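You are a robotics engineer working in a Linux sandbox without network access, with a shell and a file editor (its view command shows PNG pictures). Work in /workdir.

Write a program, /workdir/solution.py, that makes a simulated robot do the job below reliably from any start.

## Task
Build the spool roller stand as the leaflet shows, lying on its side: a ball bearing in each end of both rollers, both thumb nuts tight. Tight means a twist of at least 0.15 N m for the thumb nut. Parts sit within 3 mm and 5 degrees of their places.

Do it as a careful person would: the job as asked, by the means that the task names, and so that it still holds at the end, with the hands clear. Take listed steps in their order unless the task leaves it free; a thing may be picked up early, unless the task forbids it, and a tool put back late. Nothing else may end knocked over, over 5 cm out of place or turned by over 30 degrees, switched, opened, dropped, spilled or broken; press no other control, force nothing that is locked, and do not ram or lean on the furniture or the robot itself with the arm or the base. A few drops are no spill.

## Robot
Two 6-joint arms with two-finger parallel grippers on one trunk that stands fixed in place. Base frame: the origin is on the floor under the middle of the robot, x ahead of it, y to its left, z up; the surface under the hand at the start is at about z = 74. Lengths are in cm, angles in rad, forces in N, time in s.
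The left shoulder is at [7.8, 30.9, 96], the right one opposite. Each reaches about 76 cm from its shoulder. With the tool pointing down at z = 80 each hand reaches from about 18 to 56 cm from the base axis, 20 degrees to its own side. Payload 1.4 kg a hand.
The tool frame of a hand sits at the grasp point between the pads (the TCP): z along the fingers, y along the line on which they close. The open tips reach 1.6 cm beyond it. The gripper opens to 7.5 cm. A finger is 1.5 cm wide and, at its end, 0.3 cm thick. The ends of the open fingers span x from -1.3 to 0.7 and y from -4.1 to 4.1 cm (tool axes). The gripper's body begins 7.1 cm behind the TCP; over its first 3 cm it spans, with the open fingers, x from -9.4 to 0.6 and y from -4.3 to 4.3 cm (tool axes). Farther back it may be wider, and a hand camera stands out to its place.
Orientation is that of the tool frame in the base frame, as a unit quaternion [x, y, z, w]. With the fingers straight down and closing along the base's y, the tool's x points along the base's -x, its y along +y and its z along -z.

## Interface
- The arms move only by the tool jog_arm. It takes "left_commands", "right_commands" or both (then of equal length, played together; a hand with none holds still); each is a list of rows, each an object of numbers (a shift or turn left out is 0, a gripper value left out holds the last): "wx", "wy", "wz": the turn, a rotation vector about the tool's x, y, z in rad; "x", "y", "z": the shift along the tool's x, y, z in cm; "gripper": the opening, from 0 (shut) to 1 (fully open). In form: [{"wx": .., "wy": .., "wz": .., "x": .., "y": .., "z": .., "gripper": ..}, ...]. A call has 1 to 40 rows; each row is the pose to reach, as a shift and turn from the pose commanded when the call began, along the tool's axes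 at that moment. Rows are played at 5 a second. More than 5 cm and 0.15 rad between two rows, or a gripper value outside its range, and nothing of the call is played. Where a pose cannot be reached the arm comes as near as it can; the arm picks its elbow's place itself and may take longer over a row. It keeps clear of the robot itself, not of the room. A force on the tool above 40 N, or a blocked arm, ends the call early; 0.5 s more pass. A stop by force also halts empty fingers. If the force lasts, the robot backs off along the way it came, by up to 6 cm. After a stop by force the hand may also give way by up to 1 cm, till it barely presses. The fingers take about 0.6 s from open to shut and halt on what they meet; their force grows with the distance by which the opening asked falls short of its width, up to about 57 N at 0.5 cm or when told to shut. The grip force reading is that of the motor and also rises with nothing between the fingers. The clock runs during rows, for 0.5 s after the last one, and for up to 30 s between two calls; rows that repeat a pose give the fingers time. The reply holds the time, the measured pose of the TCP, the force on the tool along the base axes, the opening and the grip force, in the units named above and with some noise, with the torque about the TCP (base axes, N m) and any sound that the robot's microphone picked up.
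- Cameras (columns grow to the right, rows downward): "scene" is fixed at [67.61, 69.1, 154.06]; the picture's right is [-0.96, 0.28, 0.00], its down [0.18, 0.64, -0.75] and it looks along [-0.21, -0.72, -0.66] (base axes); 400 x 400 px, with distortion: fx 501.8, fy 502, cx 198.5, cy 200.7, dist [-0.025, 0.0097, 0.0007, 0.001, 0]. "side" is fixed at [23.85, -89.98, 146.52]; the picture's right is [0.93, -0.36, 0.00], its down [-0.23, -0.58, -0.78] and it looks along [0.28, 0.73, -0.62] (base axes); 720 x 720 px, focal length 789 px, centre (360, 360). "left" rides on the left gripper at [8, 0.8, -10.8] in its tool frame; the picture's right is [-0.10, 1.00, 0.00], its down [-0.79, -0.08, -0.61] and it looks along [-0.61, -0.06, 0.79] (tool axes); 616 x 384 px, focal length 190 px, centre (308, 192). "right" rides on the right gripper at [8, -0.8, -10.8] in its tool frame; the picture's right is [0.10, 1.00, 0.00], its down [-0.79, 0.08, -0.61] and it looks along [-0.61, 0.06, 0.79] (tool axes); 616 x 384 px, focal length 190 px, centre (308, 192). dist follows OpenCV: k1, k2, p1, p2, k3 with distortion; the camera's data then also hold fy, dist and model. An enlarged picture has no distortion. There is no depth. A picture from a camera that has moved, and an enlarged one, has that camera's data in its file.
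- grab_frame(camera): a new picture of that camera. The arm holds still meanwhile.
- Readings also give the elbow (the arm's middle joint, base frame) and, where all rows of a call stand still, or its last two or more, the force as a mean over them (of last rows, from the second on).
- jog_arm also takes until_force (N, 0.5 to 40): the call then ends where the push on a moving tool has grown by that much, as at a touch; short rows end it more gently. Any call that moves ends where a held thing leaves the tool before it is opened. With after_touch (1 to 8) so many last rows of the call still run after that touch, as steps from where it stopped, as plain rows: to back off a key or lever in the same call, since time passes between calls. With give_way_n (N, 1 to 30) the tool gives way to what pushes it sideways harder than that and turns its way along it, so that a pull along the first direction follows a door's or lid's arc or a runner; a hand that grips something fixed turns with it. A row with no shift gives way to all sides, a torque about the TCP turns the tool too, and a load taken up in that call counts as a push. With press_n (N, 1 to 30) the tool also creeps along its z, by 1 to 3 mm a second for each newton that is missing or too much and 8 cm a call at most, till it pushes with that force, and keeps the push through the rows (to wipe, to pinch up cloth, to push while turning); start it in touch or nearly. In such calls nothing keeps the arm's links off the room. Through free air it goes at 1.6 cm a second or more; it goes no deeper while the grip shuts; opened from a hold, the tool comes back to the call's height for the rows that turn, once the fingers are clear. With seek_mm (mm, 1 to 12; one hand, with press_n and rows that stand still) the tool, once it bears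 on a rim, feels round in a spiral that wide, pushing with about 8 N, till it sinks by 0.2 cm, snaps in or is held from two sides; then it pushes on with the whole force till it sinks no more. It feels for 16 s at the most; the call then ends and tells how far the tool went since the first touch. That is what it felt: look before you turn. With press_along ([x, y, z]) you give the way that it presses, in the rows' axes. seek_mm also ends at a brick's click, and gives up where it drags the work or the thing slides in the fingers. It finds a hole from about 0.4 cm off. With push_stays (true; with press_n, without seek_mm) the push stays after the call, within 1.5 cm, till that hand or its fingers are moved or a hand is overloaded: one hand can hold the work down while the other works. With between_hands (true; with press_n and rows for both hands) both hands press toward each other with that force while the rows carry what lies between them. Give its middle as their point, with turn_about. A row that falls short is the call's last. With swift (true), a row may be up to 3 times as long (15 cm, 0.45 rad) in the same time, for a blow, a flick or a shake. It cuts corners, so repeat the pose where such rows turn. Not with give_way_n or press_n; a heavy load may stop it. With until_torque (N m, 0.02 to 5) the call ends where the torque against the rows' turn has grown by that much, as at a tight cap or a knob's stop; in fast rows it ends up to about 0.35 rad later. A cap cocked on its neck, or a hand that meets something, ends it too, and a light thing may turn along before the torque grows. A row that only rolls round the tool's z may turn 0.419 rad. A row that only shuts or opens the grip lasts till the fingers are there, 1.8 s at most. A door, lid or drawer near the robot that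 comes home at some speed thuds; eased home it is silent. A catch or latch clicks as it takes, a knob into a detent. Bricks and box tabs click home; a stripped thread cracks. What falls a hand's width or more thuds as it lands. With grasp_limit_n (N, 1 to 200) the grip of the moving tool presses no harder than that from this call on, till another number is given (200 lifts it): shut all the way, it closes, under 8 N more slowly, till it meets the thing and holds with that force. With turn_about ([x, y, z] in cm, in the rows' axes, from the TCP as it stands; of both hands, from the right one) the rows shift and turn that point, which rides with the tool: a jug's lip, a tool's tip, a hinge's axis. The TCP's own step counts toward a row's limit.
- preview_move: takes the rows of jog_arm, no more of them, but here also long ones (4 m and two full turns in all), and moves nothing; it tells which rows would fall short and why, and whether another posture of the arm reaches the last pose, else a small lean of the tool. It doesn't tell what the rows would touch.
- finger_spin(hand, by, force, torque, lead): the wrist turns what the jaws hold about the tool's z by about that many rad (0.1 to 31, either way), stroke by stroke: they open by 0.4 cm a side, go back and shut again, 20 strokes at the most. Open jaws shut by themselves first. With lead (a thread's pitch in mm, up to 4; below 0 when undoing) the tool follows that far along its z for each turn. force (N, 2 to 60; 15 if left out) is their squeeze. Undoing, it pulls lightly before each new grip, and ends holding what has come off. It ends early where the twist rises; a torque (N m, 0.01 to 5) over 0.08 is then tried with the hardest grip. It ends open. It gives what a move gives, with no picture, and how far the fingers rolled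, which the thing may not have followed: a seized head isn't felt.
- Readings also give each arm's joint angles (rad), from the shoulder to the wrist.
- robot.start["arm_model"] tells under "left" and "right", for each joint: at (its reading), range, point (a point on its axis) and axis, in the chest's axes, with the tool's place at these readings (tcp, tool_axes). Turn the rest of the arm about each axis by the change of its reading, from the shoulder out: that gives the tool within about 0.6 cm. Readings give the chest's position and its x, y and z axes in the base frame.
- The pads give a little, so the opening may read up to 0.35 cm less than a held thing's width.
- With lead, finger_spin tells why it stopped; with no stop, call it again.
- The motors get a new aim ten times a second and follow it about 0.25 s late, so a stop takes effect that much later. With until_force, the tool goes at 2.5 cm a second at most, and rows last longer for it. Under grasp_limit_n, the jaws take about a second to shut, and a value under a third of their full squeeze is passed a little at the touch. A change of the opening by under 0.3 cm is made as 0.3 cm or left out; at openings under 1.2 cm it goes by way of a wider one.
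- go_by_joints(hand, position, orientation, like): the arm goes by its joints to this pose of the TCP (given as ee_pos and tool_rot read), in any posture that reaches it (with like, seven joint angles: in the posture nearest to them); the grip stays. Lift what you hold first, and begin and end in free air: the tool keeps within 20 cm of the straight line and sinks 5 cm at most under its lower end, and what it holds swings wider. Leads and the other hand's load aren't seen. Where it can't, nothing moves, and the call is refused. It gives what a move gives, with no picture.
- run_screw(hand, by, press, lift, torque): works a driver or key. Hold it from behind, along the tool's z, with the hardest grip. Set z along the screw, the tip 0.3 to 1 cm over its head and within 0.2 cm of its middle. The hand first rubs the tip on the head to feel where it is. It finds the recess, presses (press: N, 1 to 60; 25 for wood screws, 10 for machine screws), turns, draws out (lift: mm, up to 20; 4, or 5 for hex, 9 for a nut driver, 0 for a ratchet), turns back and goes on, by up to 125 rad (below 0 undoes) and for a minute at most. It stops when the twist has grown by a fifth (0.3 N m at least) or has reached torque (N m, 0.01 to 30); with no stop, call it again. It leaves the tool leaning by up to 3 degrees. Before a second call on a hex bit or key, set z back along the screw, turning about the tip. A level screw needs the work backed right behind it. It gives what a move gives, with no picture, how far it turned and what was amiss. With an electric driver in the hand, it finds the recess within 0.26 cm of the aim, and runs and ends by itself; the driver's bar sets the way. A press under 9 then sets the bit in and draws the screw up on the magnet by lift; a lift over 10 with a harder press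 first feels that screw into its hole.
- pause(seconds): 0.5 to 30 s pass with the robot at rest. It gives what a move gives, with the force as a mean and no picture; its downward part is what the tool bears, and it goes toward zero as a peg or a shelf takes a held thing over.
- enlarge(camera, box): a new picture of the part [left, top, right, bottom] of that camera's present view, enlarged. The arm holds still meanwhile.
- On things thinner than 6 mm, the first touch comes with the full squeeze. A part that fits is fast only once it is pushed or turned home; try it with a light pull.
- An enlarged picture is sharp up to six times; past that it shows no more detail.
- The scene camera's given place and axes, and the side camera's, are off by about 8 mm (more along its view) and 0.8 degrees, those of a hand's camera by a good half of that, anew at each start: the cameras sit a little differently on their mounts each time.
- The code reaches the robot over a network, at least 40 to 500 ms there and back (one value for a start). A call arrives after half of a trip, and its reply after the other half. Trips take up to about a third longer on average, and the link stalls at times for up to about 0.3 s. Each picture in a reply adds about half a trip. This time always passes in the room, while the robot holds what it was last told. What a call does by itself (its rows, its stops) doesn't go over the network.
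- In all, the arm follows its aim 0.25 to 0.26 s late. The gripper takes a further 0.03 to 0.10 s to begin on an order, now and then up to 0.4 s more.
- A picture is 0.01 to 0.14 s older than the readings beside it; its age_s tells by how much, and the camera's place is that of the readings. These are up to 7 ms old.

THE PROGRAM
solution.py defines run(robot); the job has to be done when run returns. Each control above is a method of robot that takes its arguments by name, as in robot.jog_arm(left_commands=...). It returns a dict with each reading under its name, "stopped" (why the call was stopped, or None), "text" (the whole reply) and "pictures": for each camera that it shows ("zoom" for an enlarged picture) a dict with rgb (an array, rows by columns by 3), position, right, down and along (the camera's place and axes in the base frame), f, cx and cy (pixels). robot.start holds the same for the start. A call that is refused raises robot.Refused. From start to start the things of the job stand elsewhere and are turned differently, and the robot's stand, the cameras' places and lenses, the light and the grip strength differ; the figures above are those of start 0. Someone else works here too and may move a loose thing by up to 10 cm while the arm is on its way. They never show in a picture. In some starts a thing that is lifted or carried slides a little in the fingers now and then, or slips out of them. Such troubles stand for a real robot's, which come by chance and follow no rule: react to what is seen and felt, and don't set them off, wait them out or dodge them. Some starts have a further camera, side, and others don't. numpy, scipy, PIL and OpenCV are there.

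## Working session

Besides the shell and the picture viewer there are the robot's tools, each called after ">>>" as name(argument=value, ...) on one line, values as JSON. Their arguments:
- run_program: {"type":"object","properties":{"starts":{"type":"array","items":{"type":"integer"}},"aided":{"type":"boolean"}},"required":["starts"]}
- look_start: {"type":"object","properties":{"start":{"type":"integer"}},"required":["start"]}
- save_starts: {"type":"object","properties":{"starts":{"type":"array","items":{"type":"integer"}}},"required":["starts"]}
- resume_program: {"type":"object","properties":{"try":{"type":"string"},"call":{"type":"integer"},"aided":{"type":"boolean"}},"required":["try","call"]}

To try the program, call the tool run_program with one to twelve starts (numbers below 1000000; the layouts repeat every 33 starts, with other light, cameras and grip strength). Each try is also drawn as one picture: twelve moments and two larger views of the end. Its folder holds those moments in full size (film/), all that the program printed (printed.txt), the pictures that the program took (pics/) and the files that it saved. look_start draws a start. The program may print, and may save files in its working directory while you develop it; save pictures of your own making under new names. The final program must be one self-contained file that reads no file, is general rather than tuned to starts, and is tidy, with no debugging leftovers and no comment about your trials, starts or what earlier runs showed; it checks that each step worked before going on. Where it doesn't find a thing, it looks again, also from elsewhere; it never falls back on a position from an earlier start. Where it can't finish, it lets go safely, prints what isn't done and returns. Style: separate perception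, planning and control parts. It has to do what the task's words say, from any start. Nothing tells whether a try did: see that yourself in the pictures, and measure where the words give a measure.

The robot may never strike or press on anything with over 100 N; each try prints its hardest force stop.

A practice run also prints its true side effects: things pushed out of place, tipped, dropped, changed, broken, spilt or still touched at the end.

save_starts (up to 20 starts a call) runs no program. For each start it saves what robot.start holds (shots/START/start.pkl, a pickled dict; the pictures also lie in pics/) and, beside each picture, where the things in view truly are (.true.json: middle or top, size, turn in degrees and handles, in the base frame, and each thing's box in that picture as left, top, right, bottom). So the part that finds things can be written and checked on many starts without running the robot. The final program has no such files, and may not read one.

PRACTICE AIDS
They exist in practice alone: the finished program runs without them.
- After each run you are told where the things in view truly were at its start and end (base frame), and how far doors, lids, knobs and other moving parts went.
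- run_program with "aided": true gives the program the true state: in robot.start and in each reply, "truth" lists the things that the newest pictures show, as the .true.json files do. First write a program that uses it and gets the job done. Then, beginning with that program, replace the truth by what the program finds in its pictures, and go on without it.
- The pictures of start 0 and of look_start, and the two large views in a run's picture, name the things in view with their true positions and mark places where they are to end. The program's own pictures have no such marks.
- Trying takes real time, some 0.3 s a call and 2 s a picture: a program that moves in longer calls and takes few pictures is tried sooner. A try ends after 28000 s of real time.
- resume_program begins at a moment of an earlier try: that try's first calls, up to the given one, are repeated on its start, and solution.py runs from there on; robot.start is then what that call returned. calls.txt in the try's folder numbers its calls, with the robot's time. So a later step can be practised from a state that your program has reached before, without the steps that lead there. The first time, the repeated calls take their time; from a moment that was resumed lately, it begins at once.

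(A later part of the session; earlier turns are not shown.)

View /workdir/view/a.png

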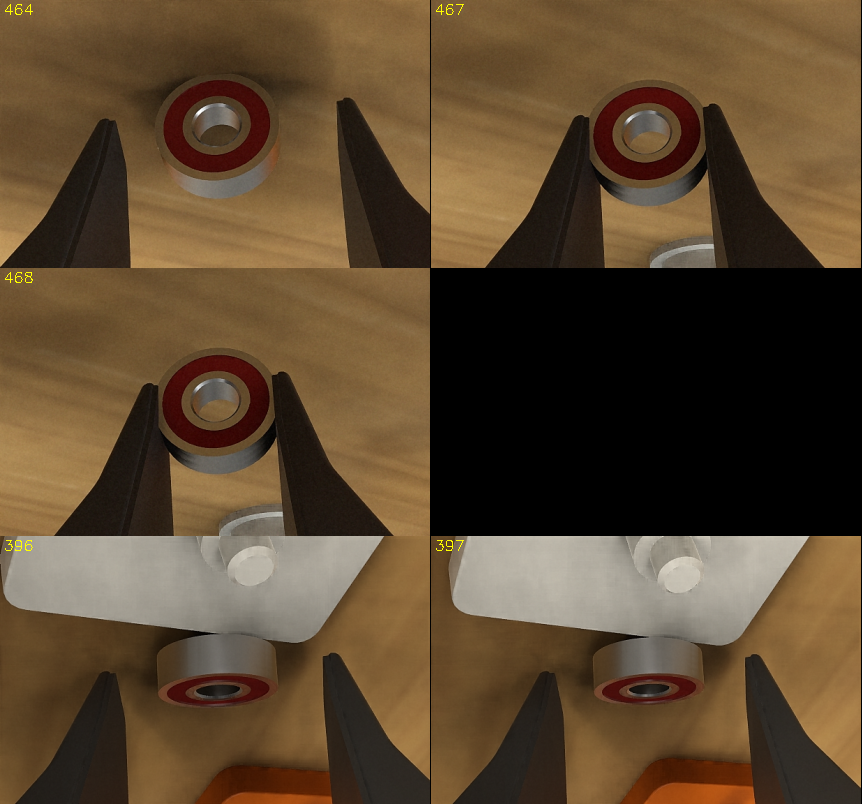

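```bash
cd /workdir && wc -l src/*.py
```

```text
   114 src/a_base.py
   443 src/b_shapes.py
    91 src/b_zchain.py
   263 src/c_vision.py
   197 src/d_belief.py
   301 src/e_eye.py
   438 src/f_plan.py
   118 src/g_arm.py
   135 src/h_cell.py
   182 src/i_scout.py
   329 src/j_fitter.py
   156 src/k_nuts.py
    75 src/l_job.py
  2842 total
```

```bash
cd /workdir && cat src/a_base.py src/b_shapes.py src/b_zchain.py
```

```text
"""Builds the spool roller stand with two soft arms that are guided by their hand cameras.

The file has five parts: geometry, perception, planning, control and the job itself.
Lengths are in cm, angles in rad, and poses are 4 x 4 matrices.
"""
import collections
import contextlib
import functools
import itertools
from dataclasses import dataclass, field, replace

import cv2
import numpy as np
from scipy.linalg import block_diag
from scipy.spatial import ConvexHull
from scipy.spatial.transform import Rotation
from scipy.stats import siegelslopes

# ======================================================================================
# Geometry
# ======================================================================================

UP = np.array([0.0, 0.0, 1.0])
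HANDS = ("left", "right")
SIDES = {"left": 1, "right": -1}
OTHER = {"left": "right", "right": "left"}
DEG = np.pi / 180


def unit(v):
    v = np.asarray(v, float)
    return v / np.maximum(np.linalg.norm(v, axis=-1, keepdims=True), 1e-12)


def norm(v):
    return float(np.linalg.norm(v))


def wrap(angle, period=2 * np.pi):
    return (angle + period / 2) % period - period / 2


def rot(vector):
    return cv2.Rodrigues(np.asarray(vector, float))[0]


def rot_z(angle):
    return rot([0.0, 0.0, angle])


def rot_vector(matrix):
    return Rotation.from_matrix(matrix).as_rotvec()


def nearest_rotation(matrix):
    return Rotation.from_matrix(matrix).as_matrix()


def turn_between(a, b):
    """The smallest rotation that takes direction a to direction b."""
    a, b = unit(a), unit(b)
    axis = np.cross(a, b)
    return rot(unit(axis) * np.arctan2(norm(axis), a @ b))


def angle_between(a, b):
    return float(np.arccos(np.clip(unit(a) @ unit(b), -1, 1)))


def pose(position=(0, 0, 0), rotation=None):
    result = np.eye(4)
    result[:3, 3] = position
    if rotation is not None:
        result[:3, :3] = rotation
    return result


def inv(p):
    return pose(-p[:3, :3].T @ p[:3, 3], p[:3, :3].T)


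def apply(p, points):
    return np.asarray(points, float) @ p[:3, :3].T + p[:3, 3]


def shifted(p, shift):
    return pose(p[:3, 3] + shift, p[:3, :3])


def difference(a, b):
    """Shift and turn from pose a to pose b, in the axes of a."""
    step = inv(a) @ b
    return np.r_[step[:3, 3], rot_vector(step[:3, :3])]


def stepped(p, step):
    return p @ pose(step[:3], rot(step[3:]))


def blend(a, b, share):
    return stepped(a, difference(a, b) * share)


def heading(p):
    return float(np.arctan2(p[1, 0], p[0, 0]))


def lean(p):
    return angle_between(p[:3, 2], UP)


def upright(p):
    """The same pose with its z axis turned to the vertical."""
    return pose(p[:3, 3], turn_between(p[:3, 2], UP) @ p[:3, :3])


# ======================================================================================
# Geometry: the shapes of the parts, each with its origin in the middle of its underside
# ======================================================================================

TOP, BOTTOM = (0, 90), (0, -90)


@dataclass
class Edges:
    """Points on edges, with the way the edge runs and the way a colour channel rises across it."""
    points: np.ndarray
    tangents: np.ndarray
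    rising: np.ndarray
    channels: np.ndarray
    weights: np.ndarray
    play: np.ndarray              # how far the edge may show out of place, being soft or on a loose part

    @staticmethod
    def of(points, tangents, rising, channel, weight=1.0):
        count = len(points)
        return Edges(points, np.broadcast_to(tangents, (count, 3)), np.broadcast_to(rising, (count, 3)),
                     np.full(count, CHANNEL_INDEX[channel]), np.full(count, float(weight)), np.zeros(count))

    @staticmethod
    def join(pieces):
        return Edges(*(np.concatenate([getattr(p, name) for p in pieces]) for name in Edges.__annotations__))

    def subset(self, keep):
        return Edges(*(getattr(self, name)[keep] for name in Edges.__annotations__))

    def loosened(self, play, weight=1.0):
        return replace(self, weights=self.weights * weight, play=self.play + play)

    def moved(self, where):
        turn = where[:3, :3].T
        return replace(self, points=apply(where, self.points), tangents=self.tangents @ turn, rising=self.rising @ turn)


@dataclass
class Block:
    """A convex solid: the planes of its faces, and points spread over its skin."""
    normals: np.ndarray
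    offsets: np.ndarray
    skin: np.ndarray

    @staticmethod
    def box(low, high):
        grid = np.array(list(itertools.product(*(spaced(a, b) for a, b in zip(low, high)))))
        skin = grid[np.any(np.isclose(grid, low) | np.isclose(grid, high), axis=1)]
        return Block(np.vstack([np.eye(3), -np.eye(3)]), np.r_[high, -np.asarray(low, float)], skin)

    @staticmethod
    def column(radius, bottom, top, centre=(0, 0), sides=16):
        normals = radial(np.arange(sides) * 2 * np.pi / sides)
        offsets = normals[:, :2] @ centre + radius * np.cos(np.pi / sides)
        skin = np.vstack([circle(radius, z, centre, int(6 + 8 * radius))[0] for z in spaced(bottom, top)])
        return Block(np.vstack([normals, UP, -UP]), np.r_[offsets, top, -bottom], skin)

    @staticmethod
    def hull(corners):
        planes = np.unique(ConvexHull(corners).equations.round(6), axis=0)
        return Block(planes[:, :3], -planes[:, 3], np.array(corners, float))

    def grown(self, margin):
        return Block(self.normals, self.offsets + margin, self.skin)

    def moved(self, where):
        normals = self.normals @ where[:3, :3].T
        return Block(normals, self.offsets + normals @ where[:3, 3], apply(where, self.skin))

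    def distance(self, points):
        """A lower bound of each point's distance, below zero inside."""
        return (points @ self.normals.T - self.offsets).max(-1)

    def blocks(self, eye, points):
        """Whether the solid lies between the eye and each point."""
        room = self.offsets - 0.015 - self.normals @ eye
        rate = (points - eye) @ self.normals.T
        share = room / np.where(np.abs(rate) < 1e-9, 1e-9, rate)
        enter = np.where(rate < 0, share, 0).max(-1)
        leave = np.where(rate >= 0, share, 1).min(-1)
        return enter < leave


def spaced(low, high, spacing=0.7):
    return np.linspace(low, high, 1 + int(np.ceil((high - low) / spacing)))


def radial(angles):
    return np.stack([np.cos(angles), np.sin(angles), np.zeros_like(angles)], -1)


def circle(radius, height, centre=(0, 0), count=48):
    """A level circle as its points and their outward directions."""
    outward = radial((np.arange(count) + 0.5) * 2 * np.pi / count)
    return outward * radius + [centre[0], centre[1], height], outward


def rectangle(half_x, half_y, height, corner=0.1, spacing=0.25):
    """The straight sides of a level rectangle as their points and outward directions."""
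    points, outward = [], []
    for axis, sign in itertools.product((0, 1), (-1, 1)):
        half = (half_x, half_y)
        reach = half[1 - axis] - corner
        side = np.full((max(3, int(2 * reach / spacing)), 3), float(height))
        side[:, axis], side[:, 1 - axis] = sign * half[axis], np.linspace(-reach, reach, len(side))
        points.append(side)
        outward.append(np.tile(sign * np.eye(3)[axis], (len(side), 1)))
    return np.vstack(points), np.vstack(outward)


def facing(eye, points, normals):
    return np.einsum("ni,ni->n", unit(eye - points), np.broadcast_to(normals, points.shape))


def marking(eye, outline, channel, inward=True, weight=1.0, face=UP):
    """An outline on a level face, across which the channel rises inward or outward."""
    points, outward = outline
    edges = Edges.of(points, np.cross(UP, outward), -outward if inward else outward, channel, weight)
    return edges.subset(facing(eye, points, face) > 0.1)


def rim(eye, outline, slopes, channel, sign=1, weight=1.0):
    """Those parts of a rim that stand out against what lies behind.

    slopes tells how many degrees the normals of the rim's two faces point above the level.
    """
    points, outward = outline
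    first, second = (outward * np.cos(s * DEG) + UP * np.sin(s * DEG) for s in slopes)
    edges = Edges.of(points, np.cross(UP, outward), -sign * unit(first + second), channel, weight)
    return edges.subset(facing(eye, points, first) * facing(eye, points, second) < 0)


def flanks(eye, radius, bottom, top, channel, centre=(0, 0), sign=1, weight=1.0, spacing=0.2):
    """The two lines along which an upright cylinder ends for the eye."""
    away = eye[:2] - centre
    bearing, spread = np.arctan2(away[1], away[0]), np.arccos(min(1.0, radius / max(norm(away), 1e-6)))
    heights = np.linspace(bottom, top, max(3, int((top - bottom) / spacing)))
    outward = np.repeat(radial(np.array([bearing - spread, bearing + spread])), len(heights), axis=0)
    points = outward * radius + [centre[0], centre[1], 0] + np.tile(heights, 2)[:, None] * UP
    return Edges.of(points, UP, -sign * outward, channel, weight).subset(np.full(len(points), spread > 0.5))


def box_outline(eye, low, high, channel, skip=None, spacing=0.15):
    """The silhouette of a box, without the edges of the face whose normal is skip."""
    pieces = []
    for axis, signs in itertools.product(range(3), itertools.product((-1, 1), repeat=2)):
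        others = [k for k in range(3) if k != axis]
        normals = [sign * np.eye(3)[k] for k, sign in zip(others, signs)]
        if skip is not None and any(n @ skip > 0.5 for n in normals):
            continue
        points = np.zeros((max(2, int((high[axis] - low[axis]) / spacing)), 3))
        points[:, axis] = np.linspace(low[axis] + 0.12, high[axis] - 0.12, len(points))
        for k, sign in zip(others, signs):
            points[:, k] = high[k] if sign > 0 else low[k]
        edges = Edges.of(points, np.eye(3)[axis], -normals[0] - normals[1], channel)
        pieces.append(edges.subset(facing(eye, points, normals[0]) * facing(eye, points, normals[1]) < 0))
    return Edges.join(pieces)


class Shape:
    """What all parts have: solids, the edges that an eye sees, and the turns that leave them the same."""
    name: str
    height: float
    solids: list
    rests = (0.0,)                # heights above the bench at which it may be found
    symmetry = np.pi              # the smallest turn that changes nothing; 0 for a round part
    play = 0.08                   # how far it may be out of place on the stand
    fit_error = (0.015, 0.002)    # how well its edges can give its place and its attitude
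    depth_error = 0.002           # and its distance from the eye, as a share of it
    evidence = 0.6                # the share of its edges that has to show where it is expected
    inner = np.eye(4)             # the part's pose in these axes

    @property
    def part(self):
        return self

    @property
    def settled(self):
        """How it comes to rest when it is let go like this."""
        return self

    @property
    def extent(self):
        """How far it reaches from its middle."""
        return float(np.linalg.norm(self.skin() - UP * self.height / 2, axis=1).max())

    def edges(self, eye):
        raise NotImplementedError

    def pieces(self, where):
        """The parts that it consists of, each with its pose."""
        return [(self.part, where @ self.inner)]

    def skin(self):
        return np.vstack([solid.skin for solid in self.solids])

    def solids_at(self, where, margin=0.0):
        return [solid.grown(margin).moved(where) for solid in self.solids]

    def against_background(self, eye, edges, solids):
        behind = edges.points + unit(edges.points - eye) * 30
        covered = np.zeros(len(behind), bool)
        for solid in solids:
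            covered |= solid.blocks(eye, behind)
        return edges.subset(~covered)


class Plate(Shape):
    """What the two plates have in common."""
    name, height, rests = "plate", 0.8, (0.6,)
    length, width, thickness = 15.0, 5.0, 0.8
    slot = (3.07, 0.87)
    pitch = 5.2                   # from the middle to each axle
    axles = ((-pitch, 0.0), (pitch, 0.0))
    solids = [Block.box((-7.5, -2.5, 0), (7.5, 2.5, 0.8))]

    def slab_edges(self, eye):
        top, bottom = (rectangle(self.length / 2, self.width / 2, z, 0.6) for z in (self.thickness, 0))
        slot = rectangle(self.slot[0] / 2, self.slot[1] / 2, self.thickness, 0.12, 0.15)
        return [rim(eye, top, TOP, "orange"), rim(eye, bottom, BOTTOM, "orange", weight=0.6),
                marking(eye, slot, "bright", inward=False)]

    def edges(self, eye):
        return Edges.join(self.slab_edges(eye))


class SidePlate(Plate):
    name, rests, play = "side plate", (1.2, 0.0), 0.04
    hole_radius, seat = 0.436, 8.5

    def edges(self, eye):
        holes = [marking(eye, circle(self.hole_radius, self.height, c, 16), "bright", False) for c in self.axles]
        return Edges.join(self.slab_edges(eye) + holes)


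class AxlePlate(Plate):
    name, height, rests = "axle plate", 10.15, (0.0,)
    thread, radius, chamfer, flat = 8.6, 0.4, 0.13, 0.305
    solids = Plate.solids + [Block.column(0.38, 0.8, 10.0, c) for c in Plate.axles]

    def tip_edges(self, eye, among_greys=False):
        """The axles' tips, which may be lighter or darker than a grey background."""
        channel, shoulder = "any" if among_greys else "steel", self.height - self.chamfer
        pieces = []
        for centre in self.axles:
            top = circle(self.flat if among_greys else self.radius - self.chamfer, self.height, centre, 24)
            pieces += [flanks(eye, self.radius, self.thread + 0.3, shoulder - 0.05, channel, centre, spacing=0.12),
                       rim(eye, circle(self.radius, shoulder, centre, 32), (0, 45), channel),
                       marking(eye, top, channel) if among_greys else rim(eye, top, (45, 90), channel)]
        return pieces

    def edges(self, eye):
        return Edges.join(self.slab_edges(eye) + self.tip_edges(eye))


class Bearing(Shape):
    name, height, rests, symmetry, play = "bearing", 0.7, (1.6, 0.0), 0, 0.03
    fit_error, depth_error = (0.03, 0.015), 0.012
    radius = 1.1
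    seal = (0.617, 0.933)
    solids = [Block.column(1.1, 0, 0.7)]

    def edges(self, eye):
        height, face = (self.height, UP) if eye[2] > 0 else (0, -UP)
        return Edges.join([marking(eye, circle(self.seal[1], height), "red", face=face),
                           marking(eye, circle(self.seal[0], height, count=32), "red", inward=False, face=face)])


class Roller(Shape):
    name, height, symmetry = "roller", 7.4, 0
    fit_error, depth_error, evidence = (0.03, 0.004), 0.005, 0.48
    radius, flange_radius, flange, mouth = 1.5, 1.9, 0.3, 1.2
    solids = [Block.column(1.5, 0, 7.4), Block.column(1.9, 0, 0.3), Block.column(1.9, 7.1, 7.4)]

    def edges(self, eye):
        pieces = [flanks(eye, self.radius, self.flange + 0.2, self.height - self.flange - 0.2, "pale").loosened(0.03),
                  marking(eye, circle(self.mouth, self.height, count=40), "bright", inward=False).loosened(0.07)]
        for bottom in (0, self.height - self.flange):
            for z, face in ((bottom, BOTTOM), (bottom + self.flange, TOP)):
                edges = rim(eye, circle(self.flange_radius, z, count=64), face, "pale")
                pieces.append(self.against_background(eye, edges, self.solids[:1]))
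        return Edges.join(pieces)


class Brace(Shape):
    name, height, rests = "cross brace", 9.1, (0.5,)
    fit_error, depth_error = (0.03, 0.006), 0.005
    width, thickness = 4.2, 0.8
    tab_width, tab = 3.0, 0.7
    solids = [Block.box((-2.1, -0.4, 0.7), (2.1, 0.4, 8.4)), Block.box((-1.5, -0.4, 0.1), (1.5, 0.4, 9.0))]

    def edges(self, eye):
        x, y, tab_x = self.width / 2, self.thickness / 2, self.tab_width / 2
        edges = Edges.join([box_outline(eye, (-x, -y, self.tab), (x, y, self.height - self.tab), "blue"),
                            box_outline(eye, (-tab_x, -y, self.height - self.tab), (tab_x, y, self.height - 0.08),
                                        "blue", skip=-UP)])
        return self.against_background(eye, edges, [solid.grown(-0.05) for solid in self.solids])


class Nut(Shape):
    name, height, symmetry = "thumb nut", 1.4, 0
    fit_error, depth_error = (0.04, 0.02), 0.01
    radius, boss, boss_radius, bore = 1.4, 0.4, 0.75, 0.43
    start, seat, lead = 10.05, 9.3, 0.125      # heights on the stand at which its thread takes and ends
    solids = [Block.column(1.4, 0.4, 1.4), Block.column(0.7, 0, 0.4)]

    def edges(self, eye):
        return Edges.join([rim(eye, circle(self.radius, self.height, count=64), TOP, "dark"),
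                           rim(eye, circle(self.radius, self.boss, count=64), BOTTOM, "dark"),
                           flanks(eye, self.radius + 0.03, self.boss + 0.1, self.height - 0.1, "dark", weight=0.5),
                           marking(eye, circle(self.bore, self.height, count=16), "dark"),
                           marking(eye, circle(self.boss_radius, 0, count=32), "bright", face=-UP)])


class Fallen(Shape):
    """A part that has been spun about its axis and tipped over toward +x, each by some degrees."""

    def __init__(self, part, spin, tip, symmetry, then=None):
        self.upright, self.name, self.symmetry = part, part.name, symmetry
        self.then = then or part      # how it is to be put down next
        self.fit_error, self.depth_error, self.evidence = part.fit_error, part.depth_error, part.evidence
        rotation = rot([0, tip * DEG, 0]) @ rot_z(spin * DEG)
        corners = part.skin() @ rotation.T
        low, high = corners.min(0), corners.max(0)
        self.inner = pose(-np.r_[(low + high)[:2] / 2, low[2]], rotation)
        self.height, self.solids = high[2] - low[2], part.solids_at(self.inner)

    @property
    def part(self):
        return self.upright

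    def edges(self, eye):
        return self.part.edges(apply(inv(self.inner), eye)).moved(self.inner)


class Tipping(Fallen):
    """A low part, which the hand cannot swing through a right angle on the bench: it falls the rest of the way."""

    def __init__(self, tip, into):
        super().__init__(into.part, 90, tip, 2 * np.pi, into)

    @property
    def settled(self):
        return self.then


PLATE, SIDE_PLATE, AXLE_PLATE = Plate(), SidePlate(), AxlePlate()
BEARING, ROLLER, BRACE, NUT = Bearing(), Roller(), Brace(), Nut()
LYING_ROLLER, LYING_BRACE = Fallen(ROLLER, 90, 90, np.pi), Fallen(BRACE, 90, 90, np.pi)
EDGEWISE_BRACE = Fallen(BRACE, 0, 90, np.pi)
EDGEWISE_BEARING = Fallen(BEARING, 90, 90, np.pi, then=Tipping(30, BEARING))
EDGEWISE_NUT = Fallen(NUT, 90, 90, 2 * np.pi, then=Tipping(25, NUT))
FLIPPED_NUT = Fallen(NUT, 90, 180, 0, then=Tipping(100, EDGEWISE_NUT))
FALLEN = (LYING_ROLLER, LYING_BRACE, EDGEWISE_BRACE, EDGEWISE_BEARING, EDGEWISE_NUT, FLIPPED_NUT)
NEEDED = {AXLE_PLATE: 1, SIDE_PLATE: 1, BRACE: 1, ROLLER: 2, NUT: 2, BEARING: 4}


class Stand(AxlePlate):
    """The axle plate with the parts that are on it so far, each as its shape and its pose on the plate."""

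    def __init__(self, parts=()):
        self.parts = list(parts)
        self.solids = AXLE_PLATE.solids + [s for shape, seat in self.parts for s in shape.solids_at(seat)]

    def without(self, shape, seat):
        return Stand(part for part in self.parts if part[0] is not shape or norm(part[1][:3, 3] - seat[:3, 3]) > 2)

    def plus(self, shape, seat):
        return Stand(self.without(shape, seat).parts + [(shape, seat)])

    def has(self, shape, seat=None):
        if seat is None:
            return any(part is shape for part, _ in self.parts)
        return len(self.without(shape, seat).parts) < len(self.parts)

    def pieces(self, where):
        return [(AXLE_PLATE, where)] + [(shape, where @ seat) for shape, seat in self.parts]

    def edges(self, eye):
        pieces = self.slab_edges(eye) + self.tip_edges(eye, self.has(ROLLER) and not self.has(SIDE_PLATE))
        for part in self.parts:
            shape, seat = part
            edges = shape.edges(apply(inv(seat), eye)).moved(seat)
            if shape in (ROLLER, BRACE):
                edges = edges.subset(edges.channels != CHANNEL_INDEX["bright"])
                behind = [s for other in self.parts if other is not part and other[0] in (ROLLER, BRACE)
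                          for s in other[0].solids_at(other[1], 0.15)]
                edges = self.against_background(eye, edges, behind)
            if shape is SIDE_PLATE:
                edges = edges.subset(edges.channels == CHANNEL_INDEX["orange"])
            pieces.append(edges.loosened(shape.play, (0.014 / shape.play) ** 2))
        return Edges.join(pieces)


class FingerOutline(Shape):
    """The fingers as their own camera sees them, dark against the bench; the origin is the TCP."""
    solids = []
    lines = (((0.51, 0.06, 1.45), (0.56, 0.16, 1.45), (0, 0, 1), 3),          # from, to, way out, points
             ((0.54, 0.35, 1.06), (0.55, 0.77, -1.32), (0, 1, 0), 20),
             ((0.59, 1.01, -1.95), (0.61, 1.73, -3.7), (0, 1, 0), 16),
             ((0.32, 0.0, 1.47), (-0.38, 0.0, 1.47), (0, -1, 0), 6),
             ((-0.96, 0.0, 1.12), (-2.85, 0.0, -1.47), (0, -1, 0), 16))

    def __init__(self, opening):
        self.opening = opening

    def edges(self, eye):
        pieces = []
        for side, (first, last, way_out, count) in itertools.product((-1, 1), self.lines):
            if way_out[1] < 0 and side * eye[1] > self.opening / 2 - 0.3:
                continue
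            mirror = np.array([1, side, 1])
            points = (np.linspace(first, last, count) + [0, self.opening / 2, 0]) * mirror
            pieces.append(Edges.of(points, unit(points[-1] - points[0]), way_out * mirror, "bright",
                                   3 if way_out[2] else 1))
        return Edges.join(pieces)


FINGERTIPS = np.array([0.0, 0.0, 1.2])
FINGER_SECTIONS = ((1.6, -0.7, 0.6, 0.3), (-1.5, -3.2, 0.7, 0.8), (-4.7, -8.5, 0.7, 2.2), (-7.1, -9.5, 0.7, 2.8))
GRIPPER_BODY = Block.box((-9.4, -4.6, -14), (0.7, 4.6, -6.8))
HAND_CAMERA = Block.box((0, -2.8, -14), (10.5, 2.8, -8.8))
WRIST = Block.box((-16, -4.5, -28), (0, 4.5, -13))
ROBOT_BODY = Block.hull(list(itertools.product((-30, 15), (-45, 45), (0, 83.5))))      # the arms keep these balls out of it
HAND_BALLS = np.array([(x, side * y, z) for x, y, z in ((-7.8, 3.4, -5.7), (10.4, 1.5, -10.7), (-1, 3.9, -3.7)) for side in (-1, 1)])
HAND_RADII = np.repeat([4.1, 1.5, 3.9], 2)


def finger_corners(section, side):
    z, back, front, thickness = section
    return [(x, side * y, z) for x in (back, front) for y in (0, thickness)]


FINGERS = {side: [Block.hull(finger_corners(a, side) + finger_corners(b, side))
                  for a, b in itertools.pairwise(FINGER_SECTIONS)] for side in (-1, 1)}


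def gripper_solids(opening):
    """The fingers and their body, in the tool's axes."""
    return [solid.moved(pose((0, side * opening / 2, 0))) for side in (-1, 1) for solid in FINGERS[side]] + [GRIPPER_BODY]


# ======================================================================================
# Geometry: the arms
# ======================================================================================

def skew(v):
    return np.cross(np.eye(3), v)


def poses(positions, rotations):
    """Like pose, for any number of them."""
    result = np.zeros(np.shape(rotations)[:-2] + (4, 4))
    result[..., :3, :3], result[..., :3, 3], result[..., 3, 3] = rotations, positions, 1
    return result


class Chain:
    """The kinematics of one arm as its readings describe it; all methods take whole batches."""
    STRAIGHTEST = 0.52            # with a straighter elbow, the joints' friction reads as a force on the tool
    WRIST_STOP = np.pi / 2

    def __init__(self, start, hand):
        model = start["arm_model"][hand]
        chest = pose(start["chest position"], nearest_rotation(np.transpose(start["chest axes"])))
        self.used = used = [i for i, (low, high) in enumerate(model["range"]) if high > low]
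        self.home = np.array(model["at"])[used]
        self.low, self.high = np.array(model["range"])[used].T
        self.low[2] = self.STRAIGHTEST
        self.points = apply(chest, np.array(model["point"])[used])
        self.axes = unit(np.array(model["axis"])[used] @ chest[:3, :3].T)
        self.tool = chest @ pose(model["tcp"], nearest_rotation(np.transpose(model["tool_axes"])))
        self.shoulder = self.points[0]
        self.generators = np.zeros((len(used), 4, 4))
        for generator, axis, point in zip(self.generators, self.axes, self.points):
            generator[:3, :3], generator[:3, 3] = skew(axis), np.cross(point, axis)

    def links(self, joints):
        """How each link has moved from its home; the links are the first axis of the result."""
        turns = np.moveaxis(np.asarray(joints) - self.home, -1, 0)[..., None, None]
        steps = [np.eye(4) + np.sin(t) * g + (1 - np.cos(t)) * (g @ g) for t, g in zip(turns, self.generators)]
        return np.array(list(itertools.accumulate(steps, np.matmul)))

    def forward(self, joints):
        return self.links(joints)[-1] @ self.tool

    def motion(self, joints):
        """The tool's pose, and the shift and turn that each joint gives the tool's point."""
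        links = self.links(joints)
        tool = links[-1] @ self.tool
        axes = np.einsum("j...ab,jb->j...a", links[..., :3, :3], self.axes)
        points = np.einsum("j...ab,jb->j...a", links[..., :3, :3], self.points) + links[..., :3, 3]
        return tool, np.moveaxis(np.concatenate([np.cross(axes, tool[..., :3, 3] - points), axes], -1), 0, -1)

    def bearing(self, points):
        away = np.asarray(points)[..., :2] - self.shoulder[:2]
        return np.arctan2(away[..., 1], away[..., 0])

    def seed(self, targets):
        """The home posture, swung round to each target and rolled like it."""
        joints = np.tile(self.home, (len(targets), 1))
        swing = wrap(self.bearing(targets[:, :3, 3]) - self.bearing(self.tool[:3, 3]))
        joints[:, 0] += swing * np.sign(self.axes[0, 2])
        turn = np.swapaxes(self.forward(joints)[:, :3, :3], 1, 2) @ targets[:, :3, :3]
        roll = np.arctan2(turn[:, 1, 0] - turn[:, 0, 1], turn[:, 0, 0] + turn[:, 1, 1])
        joints[:, -1] = wrap(joints[:, -1] + roll * np.sign(self.axes[-1] @ self.tool[:3, 2]))
        return joints

    def inverse(self, targets, seed=None, rounds=25):
        """The joints for each target, whatever their limits, and whether they do reach it."""
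        batch = np.reshape(targets, (-1, 4, 4))
        joints = self.seed(batch) if seed is None else np.array(np.broadcast_to(seed, (len(batch), 6)))
        scale = np.array([1, 1, 1, 20, 20, 20])
        busy = np.arange(len(batch))
        for _ in range(rounds):
            tool, motion = self.motion(joints[busy])
            turn = Rotation.from_matrix(batch[busy, :3, :3] @ np.swapaxes(tool[:, :3, :3], 1, 2)).as_rotvec()
            miss = np.hstack([batch[busy, :3, 3] - tool[:, :3, 3], turn]) * scale
            off = np.abs(miss).max(1) > 1e-3
            busy, miss, motion = busy[off], miss[off], motion[off] * scale[:, None]
            if not len(busy):
                break
            back = np.swapaxes(motion, 1, 2)
            step = np.linalg.solve(back @ motion + 0.3 * np.eye(6), back @ miss[..., None])[..., 0]
            joints[busy] += step / np.maximum(1, np.abs(step).max(1, keepdims=True) / 0.4)
        shape = np.shape(targets)[:-2]
        return joints.reshape(shape + (6,)), ~np.isin(np.arange(len(batch)), busy).reshape(shape)

    def room(self, joints):
        """How far the joint that is nearest to a limit is from it."""
        return np.minimum(joints - self.low, self.high - joints).min(-1)
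```

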